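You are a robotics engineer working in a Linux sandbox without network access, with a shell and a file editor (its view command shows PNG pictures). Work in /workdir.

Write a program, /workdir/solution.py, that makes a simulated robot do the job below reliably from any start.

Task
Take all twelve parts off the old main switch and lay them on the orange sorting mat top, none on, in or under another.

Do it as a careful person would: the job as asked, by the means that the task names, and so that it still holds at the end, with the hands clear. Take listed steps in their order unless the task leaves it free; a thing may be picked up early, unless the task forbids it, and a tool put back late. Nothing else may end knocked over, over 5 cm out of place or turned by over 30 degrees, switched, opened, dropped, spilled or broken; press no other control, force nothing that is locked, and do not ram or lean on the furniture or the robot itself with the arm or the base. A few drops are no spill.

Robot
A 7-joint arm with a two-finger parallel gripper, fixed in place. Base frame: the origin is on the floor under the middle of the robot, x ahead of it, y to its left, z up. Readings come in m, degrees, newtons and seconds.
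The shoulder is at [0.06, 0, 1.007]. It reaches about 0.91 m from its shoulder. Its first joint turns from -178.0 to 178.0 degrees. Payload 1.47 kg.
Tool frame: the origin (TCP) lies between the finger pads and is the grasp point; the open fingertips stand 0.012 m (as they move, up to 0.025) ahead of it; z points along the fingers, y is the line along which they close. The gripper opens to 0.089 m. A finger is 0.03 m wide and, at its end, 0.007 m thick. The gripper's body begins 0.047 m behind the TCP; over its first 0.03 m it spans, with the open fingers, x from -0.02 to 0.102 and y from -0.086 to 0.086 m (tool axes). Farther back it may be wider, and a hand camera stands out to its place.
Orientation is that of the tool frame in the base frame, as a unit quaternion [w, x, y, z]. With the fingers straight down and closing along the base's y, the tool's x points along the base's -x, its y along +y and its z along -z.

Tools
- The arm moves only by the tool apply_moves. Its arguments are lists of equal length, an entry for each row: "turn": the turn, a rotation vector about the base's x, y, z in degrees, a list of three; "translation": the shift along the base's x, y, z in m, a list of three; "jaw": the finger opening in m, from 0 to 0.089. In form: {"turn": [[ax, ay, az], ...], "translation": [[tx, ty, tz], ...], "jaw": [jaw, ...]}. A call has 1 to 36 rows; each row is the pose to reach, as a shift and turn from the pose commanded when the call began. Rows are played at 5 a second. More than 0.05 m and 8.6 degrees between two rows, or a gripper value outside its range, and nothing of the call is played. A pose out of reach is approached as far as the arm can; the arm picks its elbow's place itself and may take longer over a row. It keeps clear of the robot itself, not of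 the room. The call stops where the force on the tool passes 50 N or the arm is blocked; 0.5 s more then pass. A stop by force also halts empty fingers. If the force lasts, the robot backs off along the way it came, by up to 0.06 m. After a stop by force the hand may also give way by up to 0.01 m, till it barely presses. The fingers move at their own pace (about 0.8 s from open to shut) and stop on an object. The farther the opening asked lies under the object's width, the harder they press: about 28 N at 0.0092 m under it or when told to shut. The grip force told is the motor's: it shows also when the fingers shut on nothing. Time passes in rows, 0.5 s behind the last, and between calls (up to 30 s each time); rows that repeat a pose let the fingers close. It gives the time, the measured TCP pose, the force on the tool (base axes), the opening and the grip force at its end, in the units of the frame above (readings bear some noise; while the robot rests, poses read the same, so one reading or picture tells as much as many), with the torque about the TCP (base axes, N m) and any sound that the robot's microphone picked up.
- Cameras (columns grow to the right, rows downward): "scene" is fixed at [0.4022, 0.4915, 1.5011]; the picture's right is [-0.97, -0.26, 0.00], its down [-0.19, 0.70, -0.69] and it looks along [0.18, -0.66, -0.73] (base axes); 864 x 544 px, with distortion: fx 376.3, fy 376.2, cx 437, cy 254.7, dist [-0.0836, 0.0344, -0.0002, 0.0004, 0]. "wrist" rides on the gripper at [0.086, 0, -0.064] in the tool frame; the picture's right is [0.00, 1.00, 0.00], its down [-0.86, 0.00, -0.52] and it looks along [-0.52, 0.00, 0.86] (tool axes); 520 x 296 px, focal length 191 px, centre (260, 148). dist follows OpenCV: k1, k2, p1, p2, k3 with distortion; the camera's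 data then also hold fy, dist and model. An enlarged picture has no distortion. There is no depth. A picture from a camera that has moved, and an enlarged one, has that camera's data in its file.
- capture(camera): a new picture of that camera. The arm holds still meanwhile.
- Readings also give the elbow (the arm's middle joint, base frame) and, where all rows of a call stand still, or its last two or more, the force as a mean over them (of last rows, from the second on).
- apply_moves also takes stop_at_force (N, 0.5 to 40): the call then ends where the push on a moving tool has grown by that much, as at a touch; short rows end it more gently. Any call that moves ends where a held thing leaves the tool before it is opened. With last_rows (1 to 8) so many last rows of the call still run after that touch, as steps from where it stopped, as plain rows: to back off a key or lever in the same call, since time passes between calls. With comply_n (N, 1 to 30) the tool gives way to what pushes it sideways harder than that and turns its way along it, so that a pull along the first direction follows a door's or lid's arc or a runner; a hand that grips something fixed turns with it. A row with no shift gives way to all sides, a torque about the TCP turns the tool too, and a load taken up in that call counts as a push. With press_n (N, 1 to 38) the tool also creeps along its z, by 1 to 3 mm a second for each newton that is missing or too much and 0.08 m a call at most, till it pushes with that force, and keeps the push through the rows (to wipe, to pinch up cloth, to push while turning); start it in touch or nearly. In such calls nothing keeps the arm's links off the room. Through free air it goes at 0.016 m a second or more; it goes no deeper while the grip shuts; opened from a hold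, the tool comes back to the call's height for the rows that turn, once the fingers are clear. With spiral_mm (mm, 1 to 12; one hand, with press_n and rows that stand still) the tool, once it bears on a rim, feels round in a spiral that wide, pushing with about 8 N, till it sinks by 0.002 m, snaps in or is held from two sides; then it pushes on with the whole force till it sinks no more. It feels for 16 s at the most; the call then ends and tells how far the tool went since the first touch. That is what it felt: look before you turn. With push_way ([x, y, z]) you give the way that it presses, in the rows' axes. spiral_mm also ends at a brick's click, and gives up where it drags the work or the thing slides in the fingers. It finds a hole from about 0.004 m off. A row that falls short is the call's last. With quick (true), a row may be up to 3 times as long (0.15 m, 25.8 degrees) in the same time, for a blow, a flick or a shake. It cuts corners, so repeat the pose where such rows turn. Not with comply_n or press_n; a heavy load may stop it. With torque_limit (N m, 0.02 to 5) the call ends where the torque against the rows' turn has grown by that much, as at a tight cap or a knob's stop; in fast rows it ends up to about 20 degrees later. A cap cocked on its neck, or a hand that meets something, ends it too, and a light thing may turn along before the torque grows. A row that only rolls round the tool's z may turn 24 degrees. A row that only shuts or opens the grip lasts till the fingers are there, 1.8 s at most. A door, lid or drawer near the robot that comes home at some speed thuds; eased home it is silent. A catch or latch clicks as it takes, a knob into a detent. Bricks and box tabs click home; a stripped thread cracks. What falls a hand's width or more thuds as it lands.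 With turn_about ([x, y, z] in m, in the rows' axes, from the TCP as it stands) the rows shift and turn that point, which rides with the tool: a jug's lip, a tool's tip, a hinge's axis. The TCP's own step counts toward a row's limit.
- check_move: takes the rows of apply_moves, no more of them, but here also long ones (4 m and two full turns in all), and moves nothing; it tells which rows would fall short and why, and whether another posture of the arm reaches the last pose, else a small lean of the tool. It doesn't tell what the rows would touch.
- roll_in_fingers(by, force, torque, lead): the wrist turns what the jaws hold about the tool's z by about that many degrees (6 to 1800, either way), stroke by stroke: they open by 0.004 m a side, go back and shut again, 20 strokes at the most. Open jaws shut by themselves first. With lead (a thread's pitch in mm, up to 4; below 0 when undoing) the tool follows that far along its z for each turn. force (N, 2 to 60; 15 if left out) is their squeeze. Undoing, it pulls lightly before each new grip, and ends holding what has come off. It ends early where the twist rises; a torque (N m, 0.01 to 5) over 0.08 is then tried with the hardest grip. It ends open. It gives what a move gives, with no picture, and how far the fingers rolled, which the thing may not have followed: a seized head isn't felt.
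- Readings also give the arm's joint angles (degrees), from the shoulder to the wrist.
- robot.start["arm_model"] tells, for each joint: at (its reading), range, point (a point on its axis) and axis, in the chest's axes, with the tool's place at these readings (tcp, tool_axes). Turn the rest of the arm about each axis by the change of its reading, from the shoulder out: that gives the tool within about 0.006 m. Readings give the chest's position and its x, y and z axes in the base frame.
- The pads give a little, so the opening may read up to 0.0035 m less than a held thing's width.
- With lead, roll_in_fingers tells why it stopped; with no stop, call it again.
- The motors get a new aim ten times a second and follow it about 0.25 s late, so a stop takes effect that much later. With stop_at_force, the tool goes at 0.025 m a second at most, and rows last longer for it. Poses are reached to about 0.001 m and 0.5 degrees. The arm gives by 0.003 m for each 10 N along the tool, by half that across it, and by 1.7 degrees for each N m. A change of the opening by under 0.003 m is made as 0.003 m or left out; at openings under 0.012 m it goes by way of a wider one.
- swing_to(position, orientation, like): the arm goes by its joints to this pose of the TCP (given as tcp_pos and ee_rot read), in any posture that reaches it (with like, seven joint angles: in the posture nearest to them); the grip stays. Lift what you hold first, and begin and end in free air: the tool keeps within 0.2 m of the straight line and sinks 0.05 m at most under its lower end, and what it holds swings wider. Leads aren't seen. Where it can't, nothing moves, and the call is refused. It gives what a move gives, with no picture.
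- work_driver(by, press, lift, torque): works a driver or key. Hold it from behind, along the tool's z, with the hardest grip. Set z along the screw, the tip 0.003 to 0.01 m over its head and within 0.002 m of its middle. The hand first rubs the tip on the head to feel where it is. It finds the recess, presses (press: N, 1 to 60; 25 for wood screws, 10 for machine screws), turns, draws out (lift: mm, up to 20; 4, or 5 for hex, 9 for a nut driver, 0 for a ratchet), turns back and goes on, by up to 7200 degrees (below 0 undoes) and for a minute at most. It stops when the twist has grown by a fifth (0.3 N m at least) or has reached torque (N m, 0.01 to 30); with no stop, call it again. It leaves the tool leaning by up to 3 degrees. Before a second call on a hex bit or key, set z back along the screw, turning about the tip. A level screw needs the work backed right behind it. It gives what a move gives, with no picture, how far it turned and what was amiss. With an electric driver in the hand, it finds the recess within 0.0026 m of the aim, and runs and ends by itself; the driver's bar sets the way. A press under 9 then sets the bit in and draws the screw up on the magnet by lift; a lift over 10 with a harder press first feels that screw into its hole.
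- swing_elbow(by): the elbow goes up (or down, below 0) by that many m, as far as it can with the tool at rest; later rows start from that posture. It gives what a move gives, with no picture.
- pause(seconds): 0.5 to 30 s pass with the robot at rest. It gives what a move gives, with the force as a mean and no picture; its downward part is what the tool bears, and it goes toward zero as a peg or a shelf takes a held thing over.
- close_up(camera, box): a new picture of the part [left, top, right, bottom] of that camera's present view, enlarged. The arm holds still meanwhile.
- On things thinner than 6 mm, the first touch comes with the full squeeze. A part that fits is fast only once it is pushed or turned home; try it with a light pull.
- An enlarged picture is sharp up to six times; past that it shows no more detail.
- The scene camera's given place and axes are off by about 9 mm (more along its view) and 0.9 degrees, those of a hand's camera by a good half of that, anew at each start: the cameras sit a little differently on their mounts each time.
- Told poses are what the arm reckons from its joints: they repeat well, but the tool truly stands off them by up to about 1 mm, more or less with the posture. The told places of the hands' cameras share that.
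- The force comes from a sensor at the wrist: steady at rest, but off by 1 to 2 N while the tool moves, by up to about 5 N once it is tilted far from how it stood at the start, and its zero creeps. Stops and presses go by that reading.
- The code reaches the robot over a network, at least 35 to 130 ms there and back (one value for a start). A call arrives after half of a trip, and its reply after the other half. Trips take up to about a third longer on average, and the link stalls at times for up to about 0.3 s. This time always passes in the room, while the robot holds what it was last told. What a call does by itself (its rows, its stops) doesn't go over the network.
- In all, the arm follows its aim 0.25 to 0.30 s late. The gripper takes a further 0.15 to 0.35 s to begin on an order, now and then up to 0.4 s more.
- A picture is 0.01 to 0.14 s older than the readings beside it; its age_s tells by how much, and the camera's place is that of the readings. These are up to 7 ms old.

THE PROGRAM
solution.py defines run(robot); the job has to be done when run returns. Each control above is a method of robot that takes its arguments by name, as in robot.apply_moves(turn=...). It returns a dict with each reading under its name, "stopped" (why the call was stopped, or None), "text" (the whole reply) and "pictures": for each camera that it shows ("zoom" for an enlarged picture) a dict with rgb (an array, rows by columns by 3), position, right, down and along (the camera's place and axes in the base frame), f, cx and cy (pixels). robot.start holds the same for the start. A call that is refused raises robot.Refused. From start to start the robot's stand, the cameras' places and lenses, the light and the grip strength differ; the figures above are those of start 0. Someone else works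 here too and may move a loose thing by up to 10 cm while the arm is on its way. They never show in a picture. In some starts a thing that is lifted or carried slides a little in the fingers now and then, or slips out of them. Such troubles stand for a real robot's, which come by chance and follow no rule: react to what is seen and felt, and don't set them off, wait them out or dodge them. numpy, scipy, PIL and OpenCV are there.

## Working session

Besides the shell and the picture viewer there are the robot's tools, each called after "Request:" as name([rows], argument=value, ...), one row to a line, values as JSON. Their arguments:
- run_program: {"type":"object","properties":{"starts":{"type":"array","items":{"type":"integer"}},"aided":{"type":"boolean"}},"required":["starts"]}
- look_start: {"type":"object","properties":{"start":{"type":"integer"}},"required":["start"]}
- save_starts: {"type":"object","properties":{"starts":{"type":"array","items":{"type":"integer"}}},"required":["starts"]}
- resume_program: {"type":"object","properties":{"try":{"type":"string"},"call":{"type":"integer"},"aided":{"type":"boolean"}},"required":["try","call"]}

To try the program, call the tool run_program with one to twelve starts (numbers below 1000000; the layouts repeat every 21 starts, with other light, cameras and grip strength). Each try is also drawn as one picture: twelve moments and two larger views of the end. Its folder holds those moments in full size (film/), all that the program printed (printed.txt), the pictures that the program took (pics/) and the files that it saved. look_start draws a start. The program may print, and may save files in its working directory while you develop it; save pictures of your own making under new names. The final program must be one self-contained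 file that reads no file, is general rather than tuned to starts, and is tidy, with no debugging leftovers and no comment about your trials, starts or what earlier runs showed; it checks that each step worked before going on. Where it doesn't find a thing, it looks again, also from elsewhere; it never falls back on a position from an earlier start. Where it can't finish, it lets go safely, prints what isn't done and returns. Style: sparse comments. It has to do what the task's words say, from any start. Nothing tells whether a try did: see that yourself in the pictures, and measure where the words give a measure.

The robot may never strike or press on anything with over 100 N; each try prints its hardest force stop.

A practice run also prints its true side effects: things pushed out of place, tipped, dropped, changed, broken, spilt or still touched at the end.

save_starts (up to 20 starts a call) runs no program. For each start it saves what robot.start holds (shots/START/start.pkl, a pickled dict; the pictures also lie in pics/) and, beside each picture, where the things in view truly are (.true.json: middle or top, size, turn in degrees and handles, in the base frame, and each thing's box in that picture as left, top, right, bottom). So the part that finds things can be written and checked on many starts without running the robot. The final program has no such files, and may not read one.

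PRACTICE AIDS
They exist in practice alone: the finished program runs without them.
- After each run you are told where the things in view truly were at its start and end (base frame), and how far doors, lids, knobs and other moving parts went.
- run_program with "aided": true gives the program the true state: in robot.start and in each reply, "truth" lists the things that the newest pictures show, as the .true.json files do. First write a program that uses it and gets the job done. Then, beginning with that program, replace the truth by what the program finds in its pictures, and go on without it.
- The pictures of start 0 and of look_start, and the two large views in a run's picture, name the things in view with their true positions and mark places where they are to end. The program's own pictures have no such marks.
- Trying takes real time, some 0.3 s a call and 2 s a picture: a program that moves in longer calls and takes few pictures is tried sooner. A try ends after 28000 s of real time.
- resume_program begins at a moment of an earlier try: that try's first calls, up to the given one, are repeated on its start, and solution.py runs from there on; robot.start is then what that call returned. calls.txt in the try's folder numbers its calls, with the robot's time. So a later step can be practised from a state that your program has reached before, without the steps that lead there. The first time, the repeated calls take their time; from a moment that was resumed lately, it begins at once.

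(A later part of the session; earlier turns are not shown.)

View /workdir/m.png

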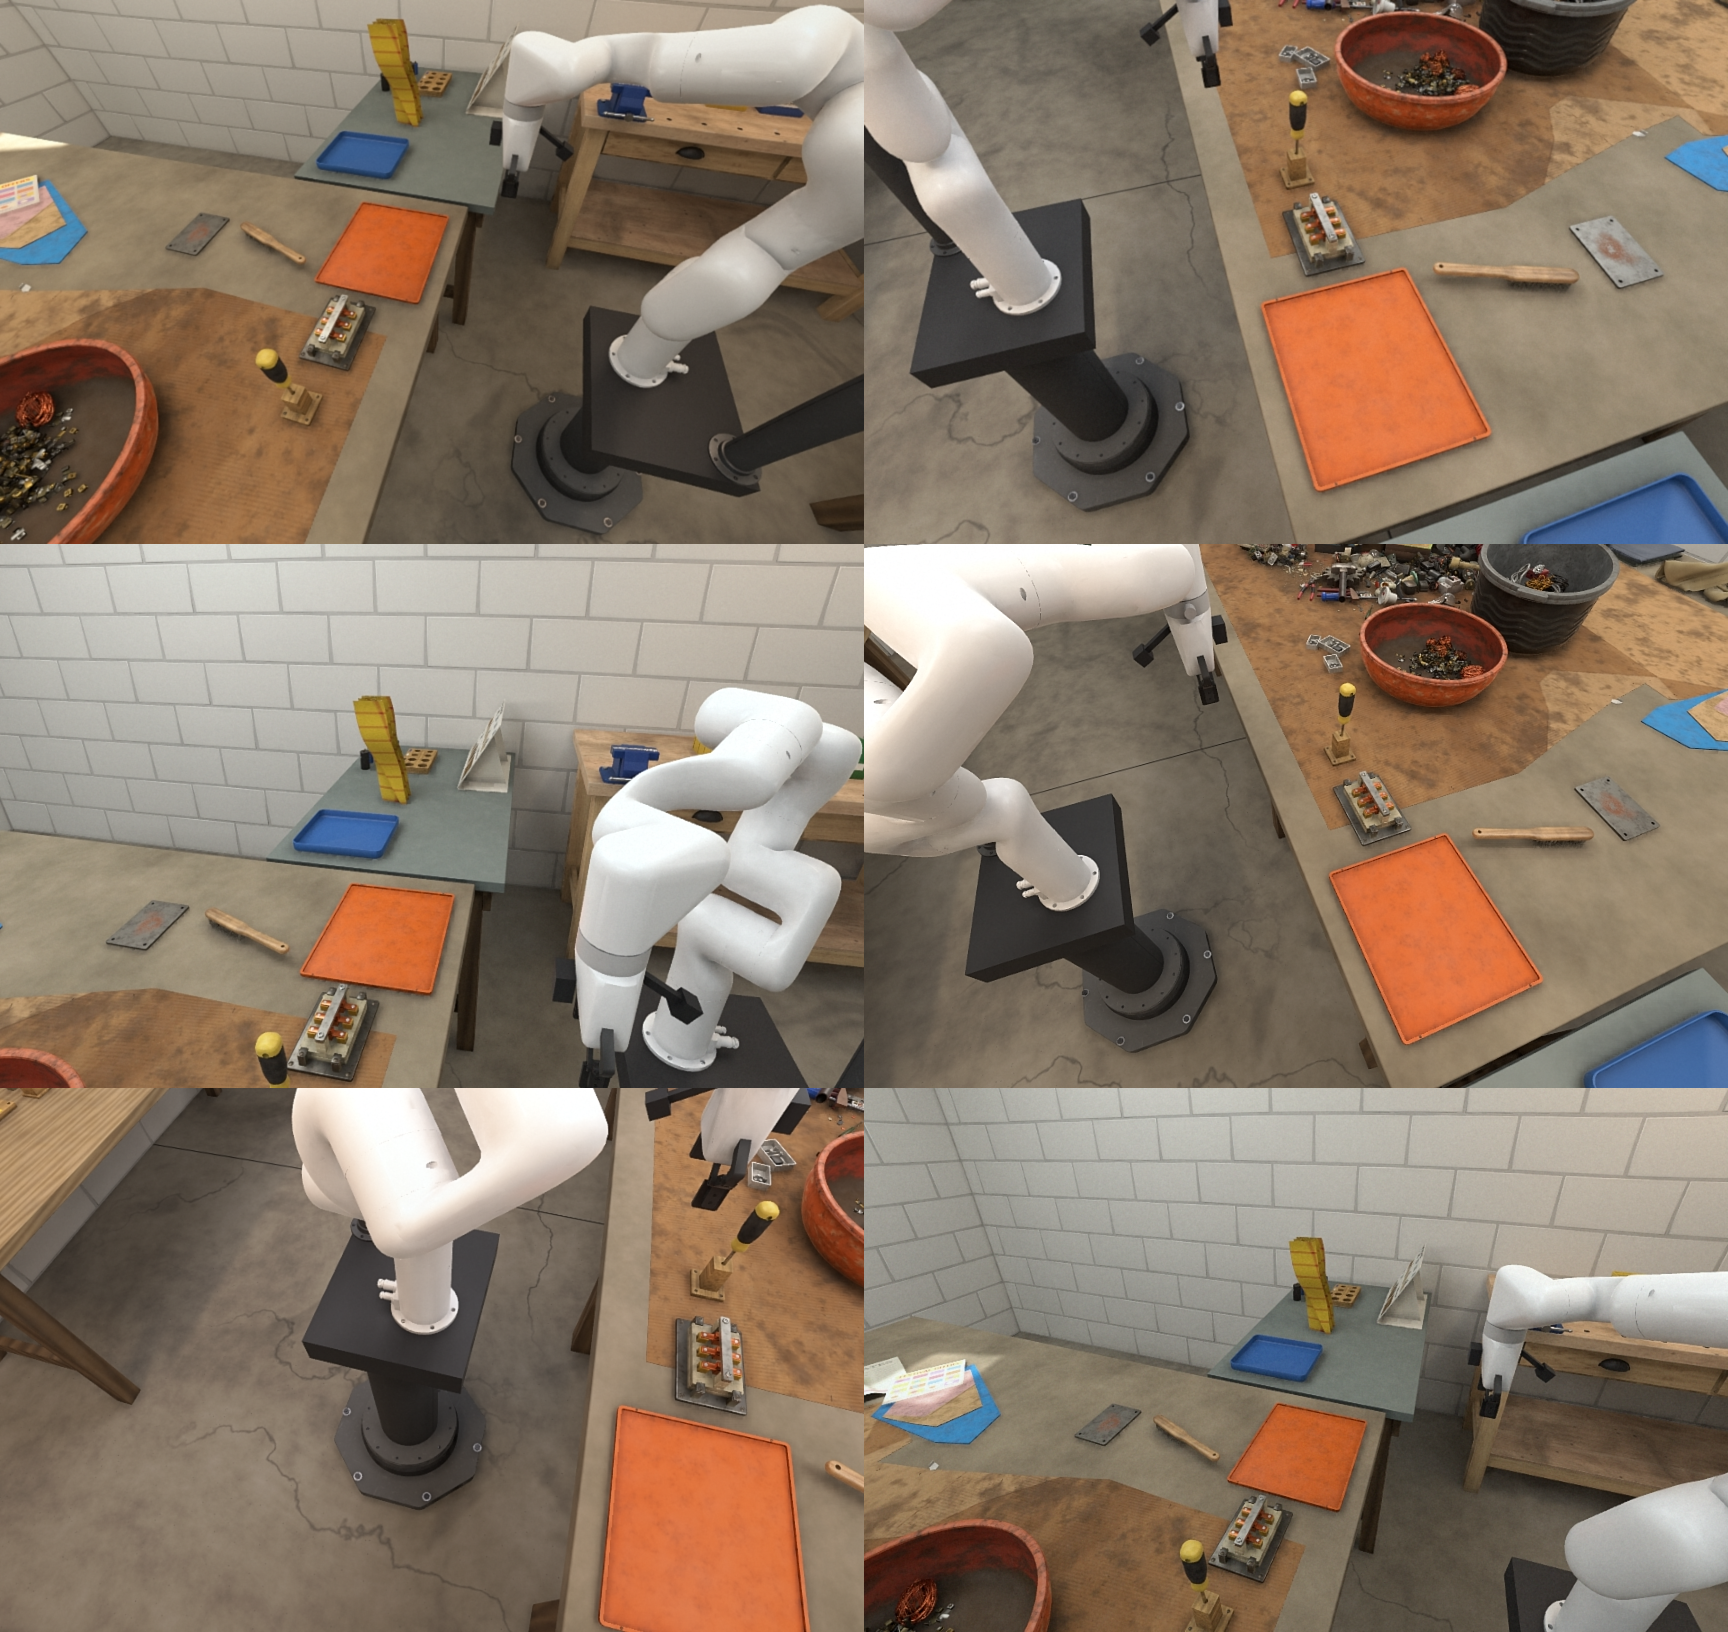

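Request:
save_starts(starts=[10,11,12,13,14,15,16,17,18,19,20,21,22,23,24,25,26,27,28,29])

```text
shots/10: start.pkl, pics/000_scene.true.json, pics/000_wrist.true.json
shots/11: start.pkl, pics/000_scene.true.json, pics/000_wrist.true.json
shots/12: start.pkl, pics/000_scene.true.json, pics/000_wrist.true.json
shots/13: start.pkl, pics/000_scene.true.json, pics/000_wrist.true.json
shots/14: start.pkl, pics/000_scene.true.json, pics/000_wrist.true.json
shots/15: start.pkl, pics/000_scene.true.json, pics/000_wrist.true.json
shots/16: start.pkl, pics/000_scene.true.json, pics/000_wrist.true.json
shots/17: start.pkl, pics/000_scene.true.json, pics/000_wrist.true.json
shots/18: start.pkl, pics/000_scene.true.json, pics/000_wrist.true.json
shots/19: start.pkl, pics/000_scene.true.json, pics/000_wrist.true.json
shots/20: start.pkl, pics/000_scene.true.json, pics/000_wrist.true.json
shots/21: start.pkl, pics/000_scene.true.json, pics/000_wrist.true.json
shots/22: start.pkl, pics/000_scene.true.json, pics/000_wrist.true.json
shots/23: start.pkl, pics/000_scene.true.json, pics/000_wrist.true.json
shots/24: start.pkl, pics/000_scene.true.json, pics/000_wrist.true.json
shots/25: start.pkl, pics/000_scene.true.json, pics/000_wrist.true.json
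shots/26: start.pkl, pics/000_scene.true.json, pics/000_wrist.true.json
shots/27: start.pkl, pics/000_scene.true.json, pics/000_wrist.true.json
shots/28: start.pkl, pics/000_scene.true.json, pics/000_wrist.true.json
shots/29: start.pkl, pics/000_scene.true.json, pics/000_wrist.true.json
```

```bash
cd /workdir; python3 -c "
import json,pickle
for s in range(30):
    d=pickle.load(open(f'shots/{s}/start.pkl','rb'))
    T={}
    for c in ('scene','wrist'):
        for t in json.load(open(f'shots/{s}/pics/000_{c}.true.json'))['things']: T[t['name']]=t
    g=lambda n:(lambda t:(t.get('centre',t.get('top')),t.get('yaw'),t.get('tilt')))(T[n]) if n in T else None
    print(s,d['tcp_pos'],d['chest position'][2],g('orange sorting mat top'),g('steel strap'),g('yellow cross screwdriver'),[n for n in T if n not in ('orange sorting mat top','steel strap','yellow cross screwdriver','brass terminal','copper bridge','strap screw')])
"
```

```text
0 [0.4086, -0.1957, 1.0315] 1.007 ([0.715, -0.185, 0.754], -90.0, None) ([0.73, 0.1, 0.81], -90.0, 0) None []
1 [0.4824, 0.2285, 0.9901] 1.007 ([0.615, -0.335, 0.754], -90.0, None) ([0.63, -0.05, 0.81], -90.0, 0) ([0.633, 0.126, 0.862], -109.0, 87) ['casing']
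2 [0.2807, 0.2357, 0.9922] 1.0071 ([0.665, -0.185, 0.754], -90.0, None) ([0.68, 0.1, 0.81], -90.0, 0) ([0.683, 0.276, 0.862], -109.0, 87) []
3 [0.443, 0.1615, 1.0298] 1.0069 ([0.715, -0.335, 0.754], -90.0, None) ([0.73, -0.05, 0.81], -90.0, 0) ([0.733, 0.126, 0.862], -109.0, 87) []
4 [0.4235, 0.0635, 1.0816] 1.007 ([0.565, -0.285, 0.754], -90.0, None) ([0.58, 0.0, 0.81], -90.0, 0) ([0.583, 0.176, 0.862], -109.0, 87) []
5 [0.2603, -0.2929, 1.0066] 1.007 ([0.665, -0.285, 0.754], -90.0, None) ([0.68, 0.0, 0.81], -90.0, 0) None []
6 [0.4618, -0.0131, 1.0714] 1.0069 ([0.665, -0.235, 0.754], -90.0, None) ([0.68, 0.05, 0.81], -90.0, 0) ([0.683, 0.226, 0.862], -109.0, 87) []
7 [0.4258, -0.2726, 1.0557] 1.007 ([0.715, -0.285, 0.754], -90.0, None) ([0.73, 0.0, 0.81], -90.0, 0) None []
8 [0.4573, -0.0761, 1.009] 1.0068 ([0.565, -0.185, 0.754], -90.0, None) ([0.58, 0.1, 0.81], -90.0, 0) ([0.583, 0.276, 0.862], -109.0, 87) []
9 [0.373, 0.1187, 1.09] 1.0069 ([0.615, -0.235, 0.754], -90.0, None) ([0.63, 0.05, 0.81], -90.0, 0) ([0.633, 0.226, 0.862], -109.0, 87) []
10 [0.4325, -0.3132, 1.0282] 1.0069 ([0.715, -0.235, 0.754], -90.0, None) ([0.73, 0.05, 0.81], -90.0, 0) None []
11 [0.4606, 0.0441, 1.0291] 1.007 ([0.715, -0.185, 0.754], -90.0, None) ([0.73, 0.1, 0.81], -90.0, 0) ([0.733, 0.276, 0.862], -109.0, 87) []
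12 [0.3993, -0.2333, 1.0471] 1.0071 ([0.615, -0.335, 0.754], -90.0, None) ([0.63, -0.05, 0.81], -90.0, 0) None []
13 [0.4513, -0.1026, 1.0601] 1.0069 ([0.665, -0.185, 0.754], -90.0, None) ([0.68, 0.1, 0.81], -90.0, 0) None []
14 [0.4749, 0.2439, 1.0136] 1.0071 ([0.715, -0.335, 0.754], -90.0, None) ([0.73, -0.05, 0.81], -90.0, 0) ([0.733, 0.126, 0.862], -109.0, 87) []
15 [0.4147, -0.2063, 1.096] 1.007 ([0.565, -0.285, 0.754], -90.0, None) ([0.58, 0.0, 0.81], -90.0, 0) None []
16 [0.3738, -0.1157, 1.069] 1.007 ([0.665, -0.285, 0.754], -90.0, None) ([0.68, 0.0, 0.81], -90.0, 0) None []
17 [0.348, -0.3372, 1.0746] 1.0069 ([0.665, -0.235, 0.754], -90.0, None) ([0.68, 0.05, 0.81], -90.0, 0) None []
18 [0.4044, 0.2014, 1.0096] 1.0068 ([0.715, -0.285, 0.754], -90.0, None) ([0.73, 0.0, 0.81], -90.0, 0) ([0.733, 0.176, 0.862], -109.0, 87) []
19 [0.3203, -0.2702, 1.0768] 1.0072 ([0.565, -0.185, 0.754], -90.0, None) ([0.58, 0.1, 0.81], -90.0, 0) None []
20 [0.4505, 0.2865, 1.0111] 1.0071 ([0.615, -0.235, 0.754], -90.0, None) ([0.63, 0.05, 0.81], -90.0, 0) ([0.633, 0.226, 0.862], -109.0, 87) []
21 [0.3903, 0.0317, 1.0635] 1.0069 ([0.715, -0.185, 0.754], -90.0, None) ([0.73, 0.1, 0.81], -90.0, 0) None []
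22 [0.4241, 0.1694, 1.0119] 1.0069 ([0.615, -0.335, 0.754], -90.0, None) ([0.63, -0.05, 0.81], -90.0, 0) ([0.633, 0.126, 0.862], -109.0, 87) []
23 [0.3978, 0.3566, 1.0593] 1.0069 ([0.665, -0.185, 0.754], -90.0, None) ([0.68, 0.1, 0.81], -90.0, 0) ([0.683, 0.276, 0.862], -109.0, 87) []
24 [0.2204, -0.2905, 1.0189] 1.007 ([0.715, -0.335, 0.754], -90.0, None) ([0.73, -0.05, 0.81], -90.0, 0) None []
25 [0.4504, -0.1072, 0.9892] 1.007 ([0.565, -0.285, 0.754], -90.0, None) ([0.58, 0.0, 0.81], -90.0, 0) ([0.583, 0.176, 0.862], -109.0, 87) []
26 [0.308, -0.2348, 1.0109] 1.007 ([0.665, -0.285, 0.754], -90.0, None) ([0.68, 0.0, 0.81], -90.0, 0) None []
27 [0.4492, -0.1131, 1.0203] 1.0069 ([0.665, -0.235, 0.754], -90.0, None) ([0.68, 0.05, 0.81], -90.0, 0) ([0.683, 0.226, 0.862], -109.0, 87) []
28 [0.4087, 0.2174, 1.0299] 1.007 ([0.715, -0.285, 0.754], -90.0, None) ([0.73, 0.0, 0.81], -90.0, 0) ([0.733, 0.176, 0.862], -109.0, 87) []
29 [0.2817, 0.2935, 1.0279] 1.0069 ([0.565, -0.185, 0.754], -90.0, None) ([0.58, 0.1, 0.81], -90.0, 0) ([0.583, 0.276, 0.862], -109.0, 87) []
```

```bash
mkdir -p /workdir/dev; cd /workdir; cat > dev/base.py <<'EOF'
import numpy as np, cv2, pickle
from scipy.spatial.transform import Rotation as Rot

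DOWN = np.diag([-1.0, 1.0, -1.0])
def down(yaw=0.0, pitch=0.0):
    return Rot.from_euler('z', yaw, degrees=True).as_matrix() @ Rot.from_euler('y', pitch, degrees=True).as_matrix() @ DOWN
def qmat(q):
    return Rot.from_quat([q[1], q[2], q[3], q[0]]).as_matrix()

class Arm:
    def __init__(s, robot):
        s.r = robot; s.last = robot.start
        s.p = np.array(robot.start['tcp_pos'], float); s.R = qmat(robot.start['ee_rot'])
        s.jaw = min(0.089, robot.start['gripper_width']); s.n = 0
    def go(s, p=None, R=None, jaw=None, step=0.04, hold=0, **kw):
        p = s.p if p is None else np.array(p, float); R = s.R if R is None else R
        if jaw is not None: s.jaw = jaw
        d = p - s.p; rv = Rot.from_matrix(R @ s.R.T).as_rotvec(degrees=True)
        n = int(max(1, np.ceil(np.linalg.norm(d) / step), np.ceil(np.linalg.norm(rv) / 8)))
        fr = [min(1, (i + 1) / n) for i in range(n + hold)]
        o = s.r.apply_moves(turn=[(rv * f).tolist() for f in fr], translation=[(d * f).tolist() for f in fr], jaw=[s.jaw] * len(fr), **kw)
        s.last = o
        if o['stopped'] or 'press_n' in kw or 'comply_n' in kw: s.sync(o)
        else: s.p, s.R = p, R
        print('go', np.round(p, 4), '->', o['tcp_pos'], 'F', o['contact_force'], 'w', o['gripper_width'], o['grasp_force'], 'stop', o['stopped'], 't', o['t'])
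        return o
    def sync(s, o):
        s.last = o; s.p = np.array(o['tcp_pos'], float); s.R = qmat(o['ee_rot'])
    def save(s, o, name):
        pickle.dump(o, open(name + '.pkl', 'wb'))

def project(c, P):
    d = np.asarray(P, float) - c['position']
    z = d @ c['along']
    return np.stack([c['cx'] + c['f'] * (d @ c['right']) / z, c['cy'] + c['f'] * (d @ c['down']) / z], -1)
EOF
cat dev/base.py > solution.py; cat >> solution.py <<'EOF'
def run(robot):
    a = Arm(robot)
    T = {t['name']: t for t in robot.start['truth']} if isinstance(robot.start['truth'], list) else None
    print(robot.start['truth'])
    S = np.array(T['steel strap']['centre'])
    def shot(name, P, half):
        o = robot.capture(camera='wrist'); c = o['pictures']['wrist']; a.save(o, name)
        u, v = project(c, P)
        z = robot.close_up(camera='wrist', box=[int(max(0,u - half*1.5)), int(max(0,v - half)), int(min(520,u + half*1.5)), int(min(296,v + half))]); a.save(z, name + 'z')
        print(z['text'], {k: (v if k != 'rgb' else v.shape) for k, v in z['pictures']['zoom'].items()})
    c = robot.start['pictures']['scene']
    for P in (S, S + [0, 0.176, 0.04]):
        u, v = project(c, P)
        z = robot.close_up(camera='scene', box=[int(u - 72), int(v - 55), int(u + 72), int(v + 55)])
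        print(z['text'], {k: (v if k != 'rgb' else v.shape) for k, v in z['pictures']['zoom'].items()})
    o = a.go([a.p[0], a.p[1], 1.05], down())
    print(o.keys(), o['text'], o['pictures'].keys())
    a.go([S[0] - 0.06, S[1], 1.05]); shot('a', S, 30)
    a.go([S[0] - 0.0, S[1], 0.90]); shot('b', S, 80)
    a.go([S[0] + 0.06, S[1], 0.90]); shot('c', S, 80)
    a.go([S[0], S[1], 0.90], down(90)); shot('d', S, 100)
    a.go([S[0], S[1], 1.02], down(0))
    a.go([S[0]-0.03, S[1]+0.176, 1.02], down(0)); shot('e', S + [0, 0.176, 0.07], 80)
    a.go([S[0]-0.15, S[1]+0.176, 1.02], down(0))
    a.go([S[0]-0.15, S[1]+0.176, 0.92], down(0,-40)); shot('f', S + [0, 0.176, 0.05], 120)
EOF
```

```text
(no output)
```

Request:
run_program(starts=[1], aided=true)

```text
start 1: the program ran to its end; ended at 20 s after 23 calls; force stops 0; side effects: none; picture: runs/003_start1/film.png
truly, at the start (base frame, m): orange sorting mat top top [0.615, -0.335, 0.754], turned -90.0 degrees; steel strap middle [0.63, -0.05, 0.81], turned -90.0 degrees; brass terminal middle [0.603, -0.02, 0.781], turned -90.0 degrees; brass terminal middle [0.603, -0.05, 0.781], turned -90.0 degrees; brass terminal middle [0.603, -0.08, 0.781], turned -90.0 degrees; brass terminal middle [0.657, -0.02, 0.781], turned -90.0 degrees; brass terminal middle [0.657, -0.05, 0.781], turned -90.0 degrees; brass terminal middle [0.657, -0.08, 0.781], turned -90.0 degrees; copper bridge middle [0.63, -0.02, 0.788], turned -90.0 degrees; copper bridge middle [0.63, -0.05, 0.788], turned -90.0 degrees; copper bridge middle [0.63, -0.08, 0.788], turned -90.0 degrees; strap screw middle [0.63, 0.003, 0.808], turned -90.0 degrees; strap screw middle [0.63, -0.103, 0.808], turned -90.0 degrees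; yellow cross screwdriver middle [0.633, 0.126, 0.862], turned -109.0 degrees; casing middle [0.762, 0.49, 0.759], turned -95.0 degrees
truly, at the end (base frame, m): orange sorting mat top top [0.615, -0.335, 0.754], turned -90.0 degrees; steel strap middle [0.63, -0.05, 0.81], turned -90.0 degrees; brass terminal middle [0.603, -0.02, 0.781], turned -90.0 degrees; brass terminal middle [0.603, -0.05, 0.781], turned -90.0 degrees; brass terminal middle [0.603, -0.08, 0.781], turned -90.0 degrees; brass terminal middle [0.657, -0.02, 0.781], turned -90.0 degrees; brass terminal middle [0.657, -0.05, 0.781], turned -90.0 degrees; brass terminal middle [0.657, -0.08, 0.781], turned -90.0 degrees; copper bridge middle [0.63, -0.02, 0.788], turned -90.0 degrees; copper bridge middle [0.63, -0.05, 0.788], turned -90.0 degrees; copper bridge middle [0.63, -0.08, 0.788], turned -90.0 degrees; strap screw middle [0.63, 0.003, 0.808], turned -90.0 degrees; strap screw middle [0.63, -0.103, 0.808], turned -90.0 degrees; yellow cross screwdriver middle [0.633, 0.126, 0.862], turned -109.0 degrees
has an f, cx and cy of its own {'position': array([ 0.4833, -0.051 ,  1.1143]), 'right': array([-0.002,  1.   ,  0.001]), 'down': array([0.8556, 0.0012, 0.5176]), 'along': array([ 0.5176,  0.0019, -0.8556]), 'f': 943.5, 'cx': 260.0, 'cy': 241.7, 'age_s': 0.021, 'rgb': (296, 520, 3)}
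go [ 0.63 -0.05  0.9 ] -> [0.6301, -0.0505, 0.9001] F [0.3, 0.0, -0.2] w 0.0888 0.0 stop None t 7.5
1.85 times; it has an f, cx and cy of its own {'position': array([ 0.5431, -0.0504,  0.9647]), 'right': array([-2.e-03,  1.e+00,  4.e-04]), 'down': array([0.8558, 0.0016, 0.5175]), 'along': array([ 0.5175,  0.0014, -0.8558]), 'f': 353.8, 'cx': 260.0, 'cy': 160.9, 'age_s': 0.031, 'rgb': (296, 520, 3)}
go [ 0.69 -0.05  0.9 ] -> [0.6904, -0.0501, 0.8995] F [0.2, -0.3, 0.0] w 0.0888 0.1 stop None t 8.7
1.92 times; it has an f, cx and cy of its own {'position': array([ 0.603, -0.05 ,  0.964]), 'right': array([-2.4e-03,  1.0e+00,  3.0e-04]), 'down': array([0.8561, 0.0019, 0.5168]), 'along': array([ 0.5168,  0.0014, -0.8562]), 'f': 367.6, 'cx': 261.9, 'cy': 284.5, 'age_s': 0.019, 'rgb': (296, 520, 3)}
go [ 0.63 -0.05  0.9 ] -> [0.6718, -0.0495, 0.8996] F [-0.1, -0.1, -0.3] w 0.0888 0.0 stop None t 11.3
1.48 times; it has an f, cx and cy of its own {'position': array([ 0.594 , -0.0876,  0.9642]), 'right': array([-4.461e-01,  8.950e-01, -1.000e-04]), 'down': array([0.765 , 0.3814, 0.519 ]), 'along': array([ 0.4645,  0.2315, -0.8547]), 'f': 283.1, 'cx': 228.9, 'cy': 217.6, 'age_s': 0.034, 'rgb': (296, 520, 3)}
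go [ 0.63 -0.05  1.02] -> [0.6718, -0.0491, 1.02] F [0.4, 0.0, -0.4] w 0.0888 0.0 stop None t 15.3
go [0.6   0.126 1.02 ] -> [0.6423, 0.1249, 1.0197] F [0.6, -0.3, -0.5] w 0.0888 0.0 stop None t 16.9
1.85 times; it has an f, cx and cy of its own {'position': array([0.6028, 0.2031, 1.0842]), 'right': array([0.8955, 0.445 , 0.0029]), 'down': array([ 0.3791, -0.7662,  0.519 ]), 'along': array([ 0.2331, -0.4637, -0.8548]), 'f': 353.8, 'cx': 278.5, 'cy': 209.1, 'age_s': 0.024, 'rgb': (296, 520, 3)}
go [0.48  0.126 1.02 ] -> [0.5221, 0.1258, 1.0195] F [0.2, -0.3, -0.5] w 0.0888 0.1 stop None t 18.4
go [0.48  0.126 0.92 ] -> [0.5223, 0.1263, 0.9201] F [0.6, 0.8, 0.8] w 0.0888 0.1 stop None t 20.0
1.23 times; it has an f, cx and cy of its own {'position': array([0.4503, 0.2029, 0.9446]), 'right': array([0.684 , 0.4432, 0.5795]), 'down': array([-0.0417, -0.7693,  0.6375]), 'along': array([ 0.7284, -0.4601, -0.5077]), 'f': 235.9, 'cx': 215.6, 'cy': 151.7, 'age_s': 0.038, 'rgb': (296, 520, 3)}
```

```bash
cd /workdir; ls runs/003_start1 runs/003_start1/pics; cat runs/003_start1/printed.txt | cut -c1-300 | head -90; cat runs/003_start1/calls.txt | cut -c1-300
```

```text
runs/003_start1:
a.pkl
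az.pkl
b.pkl
bz.pkl
c.pkl
calls.txt
cz.pkl
d.pkl
dz.pkl
e.pkl
ez.pkl
f.pkl
film
film.png
fz.pkl
pics
printed.txt
solution.py

runs/003_start1/pics:
000_scene.json
000_scene.png
000_wrist.json
000_wrist.png
001_zoom.json
001_zoom.png
002_zoom.json
002_zoom.png
006_wrist.json
006_wrist.png
007_zoom.json
007_zoom.png
009_wrist.json
009_wrist.png
010_zoom.json
010_zoom.png
012_wrist.json
012_wrist.png
013_zoom.json
013_zoom.png
016_wrist.json
016_wrist.png
017_zoom.json
017_zoom.png
021_wrist.json
021_wrist.png
022_zoom.json
022_zoom.png
025_wrist.json
025_wrist.png
026_zoom.json
026_zoom.png
[{'name': 'orange sorting mat top', 'top': [0.615, -0.335, 0.754], 'size': [0.32, 0.27], 'yaw': -90.0}, {'name': 'steel strap', 'centre': [0.63, -0.05, 0.81], 'size': [0.124, 0.016, 0.008], 'yaw': -90.0, 'tilt': 0, 'foot_top_z': [0.806, 0.814]}, {'name': 'brass terminal', 'centre': [0.603, -0.02, 0.
4.92 times; it has an f, cx and cy of its own {'position': array([ 0.4022, -0.6424,  1.5004]), 'right': array([ 0.9618, -0.2738,  0.    ]), 'down': array([-0.2155, -0.7569, -0.617 ]), 'along': array([ 0.169 ,  0.5934, -0.7869]), 'f': 2442.4, 'cx': 283.3, 'cy': 463.6, 'age_s': 0.047, 'rgb': (544, 864
4.86 times; it has an f, cx and cy of its own {'position': array([ 0.4022, -0.6424,  1.5004]), 'right': array([ 0.9618, -0.2738,  0.    ]), 'down': array([-0.2155, -0.7569, -0.617 ]), 'along': array([ 0.169 ,  0.5934, -0.7869]), 'f': 2416.8, 'cx': 412.4, 'cy': 829.7, 'age_s': 0.035, 'rgb': (544, 864
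go [0.4824 0.2285 1.05  ] -> [0.4826, 0.2284, 1.0498] F [0.3, 0.2, -0.3] w 0.0888 0.1 stop None t 1.4
dict_keys(['stopped', 'text', 't', 'tcp_pos', 'ee_rot', 'contact_force', 'torque', 'gripper_width', 'grasp_force', 'joint angles', 'elbow', "joints allow a turn about the tool's z of", 'chest position', 'chest axes', 'truth', 'pictures']) t: 1.4
tcp_pos: [0.4826, 0.2284, 1.0498]
ee_rot: [0.0, 0.0, 1.0, 0.0]
contact_force: [0.3, 0.2, -0.3]
torque: [-0.03, 0.04, -0.02]
gripper_width: 0.0888
grasp_force: 0.1
joint angles: [21.0, 0.1, 7.4, 103.3, 0.0, 76.7, -151.6]
elbow: [0.1061, 0.0251, 1.3002]
joints allow a turn about the tool's z of: [320.0, -20.0]
chest position: [0.0001, -0.0001, 1.007]
chest axes: [[1.0, 0.0, 0.0], [0.0, 1.0, 0.0], [0.0, 0.0, 1.0]] dict_keys([])
go [ 0.57 -0.05  1.05] -> [0.5701, -0.0505, 1.0498] F [0.2, -0.3, 0.0] w 0.0888 0.1 stop None t 5.5
4.93 times; it has an f, cx and cy of its own {'position': array([ 0.4833, -0.051 ,  1.1143]), 'right': array([-0.002,  1.   ,  0.001]), 'down': array([0.8556, 0.0012, 0.5176]), 'along': array([ 0.5176,  0.0019, -0.8556]), 'f': 943.5, 'cx': 260.0, 'cy': 241.7, 'age_s': 0.021, 'rgb': (296, 520, 3)}
go [ 0.63 -0.05  0.9 ] -> [0.6301, -0.0505, 0.9001] F [0.3, 0.0, -0.2] w 0.0888 0.0 stop None t 7.5
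1.85 times; it has an f, cx and cy of its own {'position': array([ 0.5431, -0.0504,  0.9647]), 'right': array([-2.e-03,  1.e+00,  4.e-04]), 'down': array([0.8558, 0.0016, 0.5175]), 'along': array([ 0.5175,  0.0014, -0.8558]), 'f': 353.8, 'cx': 260.0, 'cy': 160.9, 'age_s': 0.031, 'rgb': (296, 520, 3)
go [ 0.69 -0.05  0.9 ] -> [0.6904, -0.0501, 0.8995] F [0.2, -0.3, 0.0] w 0.0888 0.1 stop None t 8.7
1.92 times; it has an f, cx and cy of its own {'position': array([ 0.603, -0.05 ,  0.964]), 'right': array([-2.4e-03,  1.0e+00,  3.0e-04]), 'down': array([0.8561, 0.0019, 0.5168]), 'along': array([ 0.5168,  0.0014, -0.8562]), 'f': 367.6, 'cx': 261.9, 'cy': 284.5, 'age_s': 0.019, 'rgb': (296, 520, 3)
go [ 0.63 -0.05  0.9 ] -> [0.6718, -0.0495, 0.8996] F [-0.1, -0.1, -0.3] w 0.0888 0.0 stop None t 11.3
1.48 times; it has an f, cx and cy of its own {'position': array([ 0.594 , -0.0876,  0.9642]), 'right': array([-4.461e-01,  8.950e-01, -1.000e-04]), 'down': array([0.765 , 0.3814, 0.519 ]), 'along': array([ 0.4645,  0.2315, -0.8547]), 'f': 283.1, 'cx': 228.9, 'cy': 217.6, 'age_s': 0.034, 'rgb': (296
go [ 0.63 -0.05  1.02] -> [0.6718, -0.0491, 1.02] F [0.4, 0.0, -0.4] w 0.0888 0.0 stop None t 15.3
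go [0.6   0.126 1.02 ] -> [0.6423, 0.1249, 1.0197] F [0.6, -0.3, -0.5] w 0.0888 0.0 stop None t 16.9
1.85 times; it has an f, cx and cy of its own {'position': array([0.6028, 0.2031, 1.0842]), 'right': array([0.8955, 0.445 , 0.0029]), 'down': array([ 0.3791, -0.7662,  0.519 ]), 'along': array([ 0.2331, -0.4637, -0.8548]), 'f': 353.8, 'cx': 278.5, 'cy': 209.1, 'age_s': 0.024, 'rgb': (296, 520, 3)}
go [0.48  0.126 1.02 ] -> [0.5221, 0.1258, 1.0195] F [0.2, -0.3, -0.5] w 0.0888 0.1 stop None t 18.4
go [0.48  0.126 0.92 ] -> [0.5223, 0.1263, 0.9201] F [0.6, 0.8, 0.8] w 0.0888 0.1 stop None t 20.0
1.23 times; it has an f, cx and cy of its own {'position': array([0.4503, 0.2029, 0.9446]), 'right': array([0.684 , 0.4432, 0.5795]), 'down': array([-0.0417, -0.7693,  0.6375]), 'along': array([ 0.7284, -0.4601, -0.5077]), 'f': 235.9, 'cx': 215.6, 'cy': 151.7, 'age_s': 0.038, 'rgb': (296, 520, 3)}
1 0.1 s close_up
2 0.4 s close_up
3 1.4 s apply_moves
4 5.5 s apply_moves
5 5.6 s capture
6 5.7 s close_up
7 7.5 s apply_moves
8 7.6 s capture
9 7.7 s close_up
10 8.7 s apply_moves
11 8.8 s capture
12 8.9 s close_up
13 11.3 s apply_moves
14 11.4 s capture
15 11.5 s close_up
16 15.3 s apply_moves
17 16.9 s apply_moves
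18 17.0 s capture
19 17.1 s close_up
20 18.4 s apply_moves
21 20.0 s apply_moves
22 20.1 s capture
23 20.3 s close_up
```

```bash
cd /workdir; cat > dev/mont.py <<'EOF'
import sys
from PIL import Image
out=sys.argv[1]; cols=int(sys.argv[2]); sc=float(sys.argv[3]); ims=[Image.open(f).convert('RGB') for f in sys.argv[4:]]
ims=[i.resize((int(i.width*sc),int(i.height*sc)),Image.LANCZOS) for i in ims]
w=max(i.width for i in ims);h=max(i.height for i in ims)
W=Image.new('RGB',(w*cols,h*((len(ims)+cols-1)//cols)))
for k,i in enumerate(ims): W.paste(i,(w*(k%cols),h*(k//cols)))
W.save(out)
EOF
P=runs/003_start1/pics; python3 dev/mont.py m.png 2 1 $P/001_zoom.png $P/002_zoom.png; python3 dev/mont.py m2.png 2 1.6 $P/007_zoom.png $P/009_wrist.png $P/010_zoom.png $P/013_zoom.png $P/022_zoom.png $P/026_zoom.png
python3 -c "
import pickle
for n in 'abcdef':
    o=pickle.load(open(f'runs/003_start1/{n}.pkl','rb')); print(o['text'], o.keys())
"
```

```text
taken dict_keys(['stopped', 'text', 'taken', 'truth', 'pictures'])
taken dict_keys(['stopped', 'text', 'taken', 'truth', 'pictures'])
taken dict_keys(['stopped', 'text', 'taken', 'truth', 'pictures'])
taken dict_keys(['stopped', 'text', 'taken', 'truth', 'pictures'])
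taken dict_keys(['stopped', 'text', 'taken', 'truth', 'pictures'])
taken dict_keys(['stopped', 'text', 'taken', 'truth', 'pictures'])
```

View /workdir/m.png

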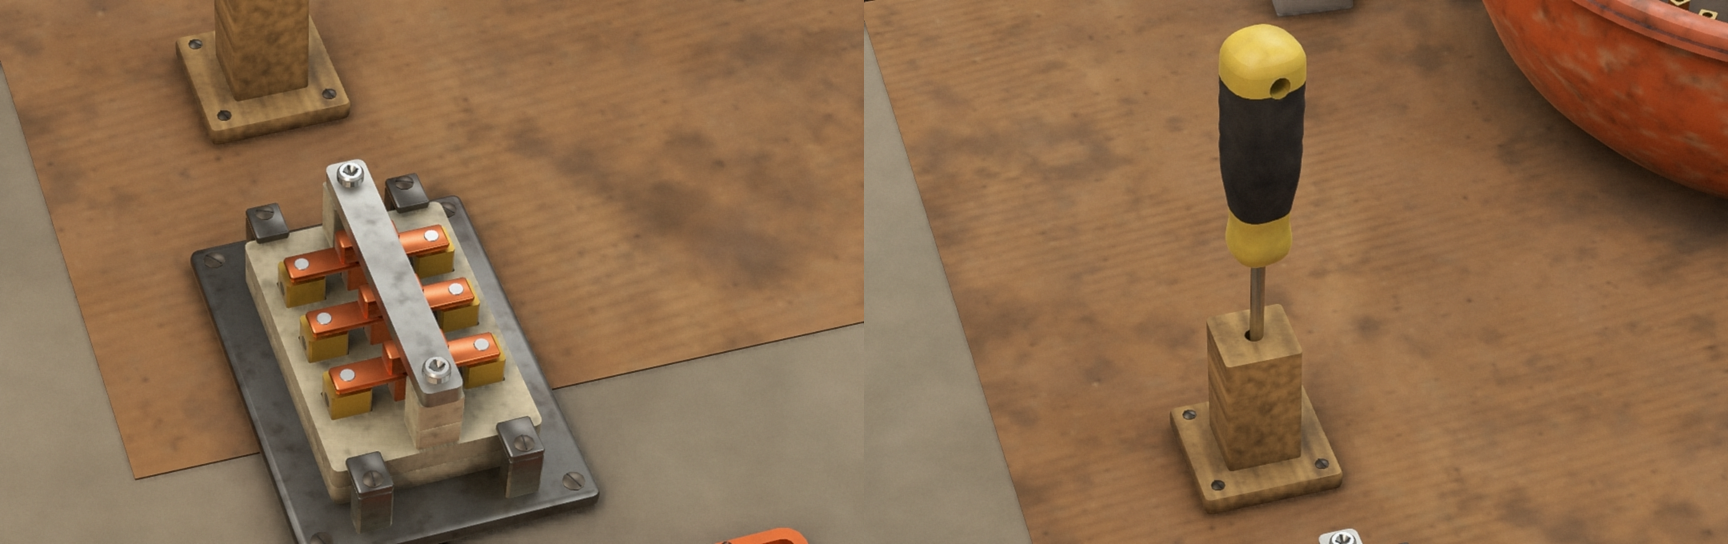

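View /workdir/m2.png

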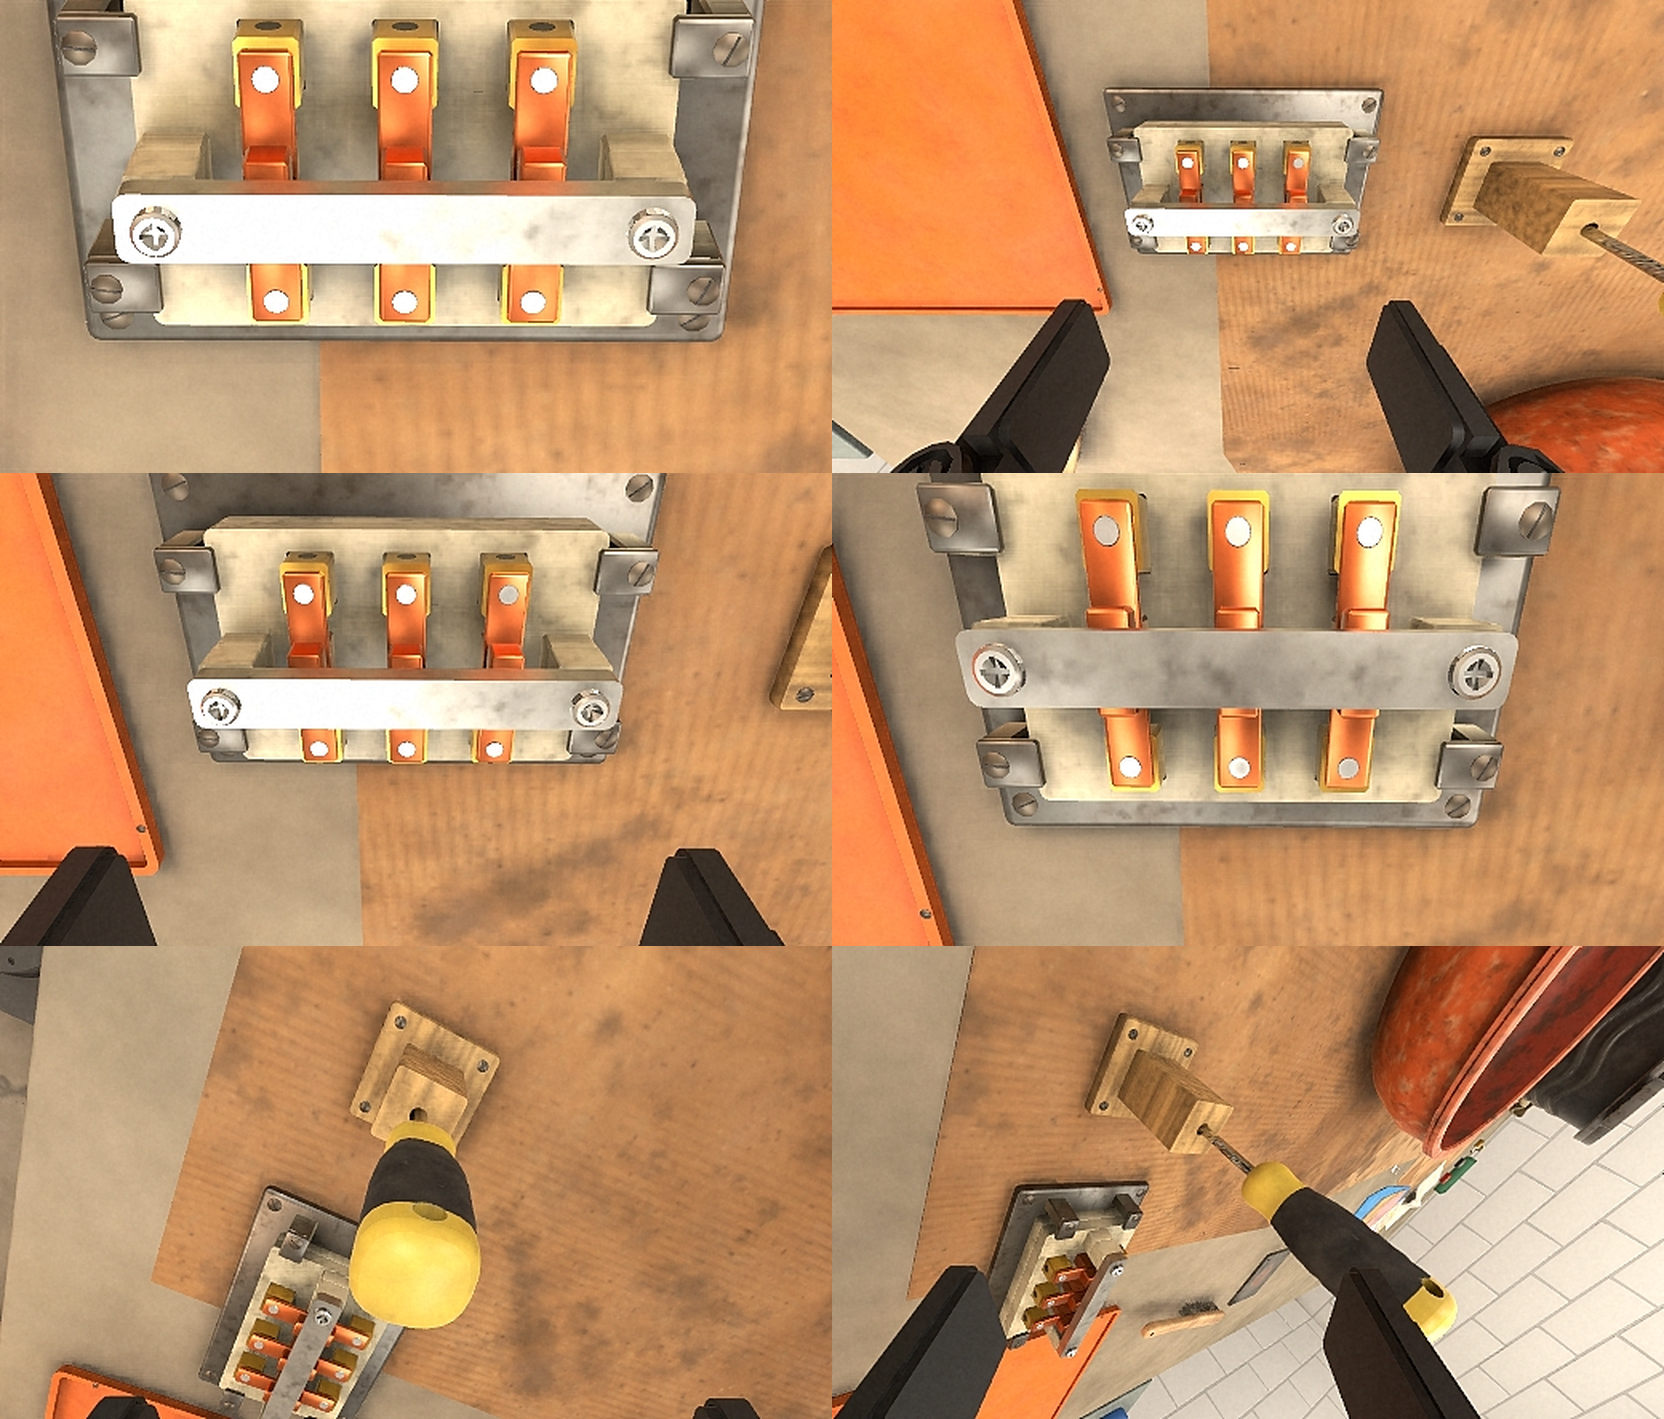

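```bash
cd /workdir; cat > dev/base.py <<'EOF'
import numpy as np, cv2, pickle
from scipy.spatial.transform import Rotation as Rot

DOWN = np.diag([1.0, -1.0, -1.0])
def rot(v): return Rot.from_rotvec(v, degrees=True).as_matrix()
def down(yaw=0.0, pitch=0.0):
    return rot([0, 0, yaw]) @ rot([0, pitch, 0]) @ DOWN
def qmat(q):
    return Rot.from_quat([q[1], q[2], q[3], q[0]]).as_matrix()

class Arm:
    def __init__(s, robot):
        s.r = robot; s.sync(robot.start)
        s.jaw = min(0.089, robot.start['gripper_width']); s.n = 0
        if robot.start['grasp_force'] > 3: s.jaw = 0.0
    def go(s, p=None, R=None, jaw=None, step=0.04, hold=0, rv=None, **kw):
        p = s.p if p is None else np.array(p, float); R = s.R if R is None else R
        if jaw is not None: s.jaw = jaw
        d = p - s.p
        if rv is None: rv = Rot.from_matrix(R @ s.R.T).as_rotvec(degrees=True)
        rv = np.array(rv, float)
        n = int(max(1, np.ceil(np.linalg.norm(d) / step), np.ceil(np.linalg.norm(rv) / 8)))
        n = min(n, 36 - hold)
        fr = [min(1, (i + 1) / n) for i in range(n + hold)]
        o = s.r.apply_moves(turn=[(rv * f).tolist() for f in fr], translation=[(d * f).tolist() for f in fr], jaw=[s.jaw] * len(fr), **kw)
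        s.sync(o)
        print('go', np.round(p, 4), '->', o['tcp_pos'], o['ee_rot'], 'F', o['contact_force'], 'w', o['gripper_width'], o['grasp_force'], 'stop', o['stopped'], 't', o['t'], o['joint angles'])
        return o
    def sync(s, o):
        s.last = o; s.p = np.array(o['tcp_pos'], float); s.R = qmat(o['ee_rot'])
    def save(s, o, name):
        pickle.dump(o, open(name + '.pkl', 'wb'))
    def unwind(s):
        j = s.last['joint angles'][6]
        s.go([s.p[0], s.p[1], 1.08], rv=[0, 0, 180 * np.sign(j)])
    def shot(s, name, P=None, size=0.1):
        o = s.r.capture(camera='wrist'); c = o['pictures']['wrist']; s.save(o, name)
        if P is None: return
        u, v = project(c, P); half = max(24.7, size / 2 * c['f'] / ((P - c['position']) @ c['along']))
        z = s.r.close_up(camera='wrist', box=[int(max(0, u - half * 1.75)), int(max(0, v - half)), int(min(520, u + half * 1.75)), int(min(296, v + half))]); s.save(z, name + 'z')
        return z

def project(c, P):
    d = np.asarray(P, float) - c['position']
    z = d @ c['along']
    return np.stack([c['cx'] + c['f'] * (d @ c['right']) / z, c['cy'] + c['f'] * (d @ c['down']) / z], -1)
EOF
cat dev/base.py > solution.py; cat >> solution.py <<'EOF'
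def run(robot):
    a = Arm(robot)
    T = {t['name']: t for t in robot.start['truth']}
    S = np.array(T['steel strap']['centre']); M = np.array(T['orange sorting mat top']['top'])
    a.unwind()
    a.go([M[0], M[1], 1.0], down()); a.shot('mat')
    a.go([M[0], M[1], 0.80], down())
    for j in (0.089, 0.06, 0.04, 0.025, 0.015, 0.0):
        a.go(jaw=j); a.go([M[0], M[1], 0.785], down()); a.shot('j%d' % (j * 1000))
        o = a.go([M[0], M[1], 0.76], step=0.001, stop_at_force=3); print(o['text'])
        print(robot.pause(seconds=0.5)['text'])
        a.go([M[0], M[1], 0.79], down())
    a.go([M[0], M[1], 0.92], down(), jaw=0.089)
    for i, (yaw, pitch, dist) in enumerate([(0, -10, 0.2), (-90, -10, 0.2), (0, -30, 0.2), (0, 20, 0.2), (-90, 25, 0.2)]):
        R = down(yaw, pitch)
        a.go(S - R @ (np.array([0.086, 0, -0.064]) + dist * np.array([-0.4, 0, 0.92])), R)
        a.shot('s%d' % i, S - [0, 0, 0.02], 0.11)
    a.go([S[0], S[1], 1.03], down())
    H = np.array(T['yellow cross screwdriver']['handles'][0])
    for i, (yaw, off) in enumerate([(0, [0.08, 0, 0]), (-90, [0, -0.08, 0]), (0, [0, 0, 0])]):
        a.go([H[0] + off[0], H[1] + off[1], 1.01], down(yaw)); a.shot('d%d' % i, H - [0, 0, 0.03], 0.16)
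    ax = np.array([0.0178, 0.0515, 1]); ax /= np.linalg.norm(ax)
    R = rot(np.degrees(np.cross([0, 0, 1], ax))) @ down(0)
    G = H + ax * 0.02
    a.go(G + ax * 0.06, R, jaw=0.06); a.go(G, R, step=0.01); a.shot('g0')
    a.go(jaw=0.0); z = a.shot('g1', G - ax * 0.1, 0.1); print(z['truth'])
    a.go(G + ax * 0.11, R, step=0.01)
    a.go(R=down()); z = a.shot('g2', a.p - [0, 0, 0.16], 0.06); print(z['truth'])
EOF
```

```text
(no output)
```

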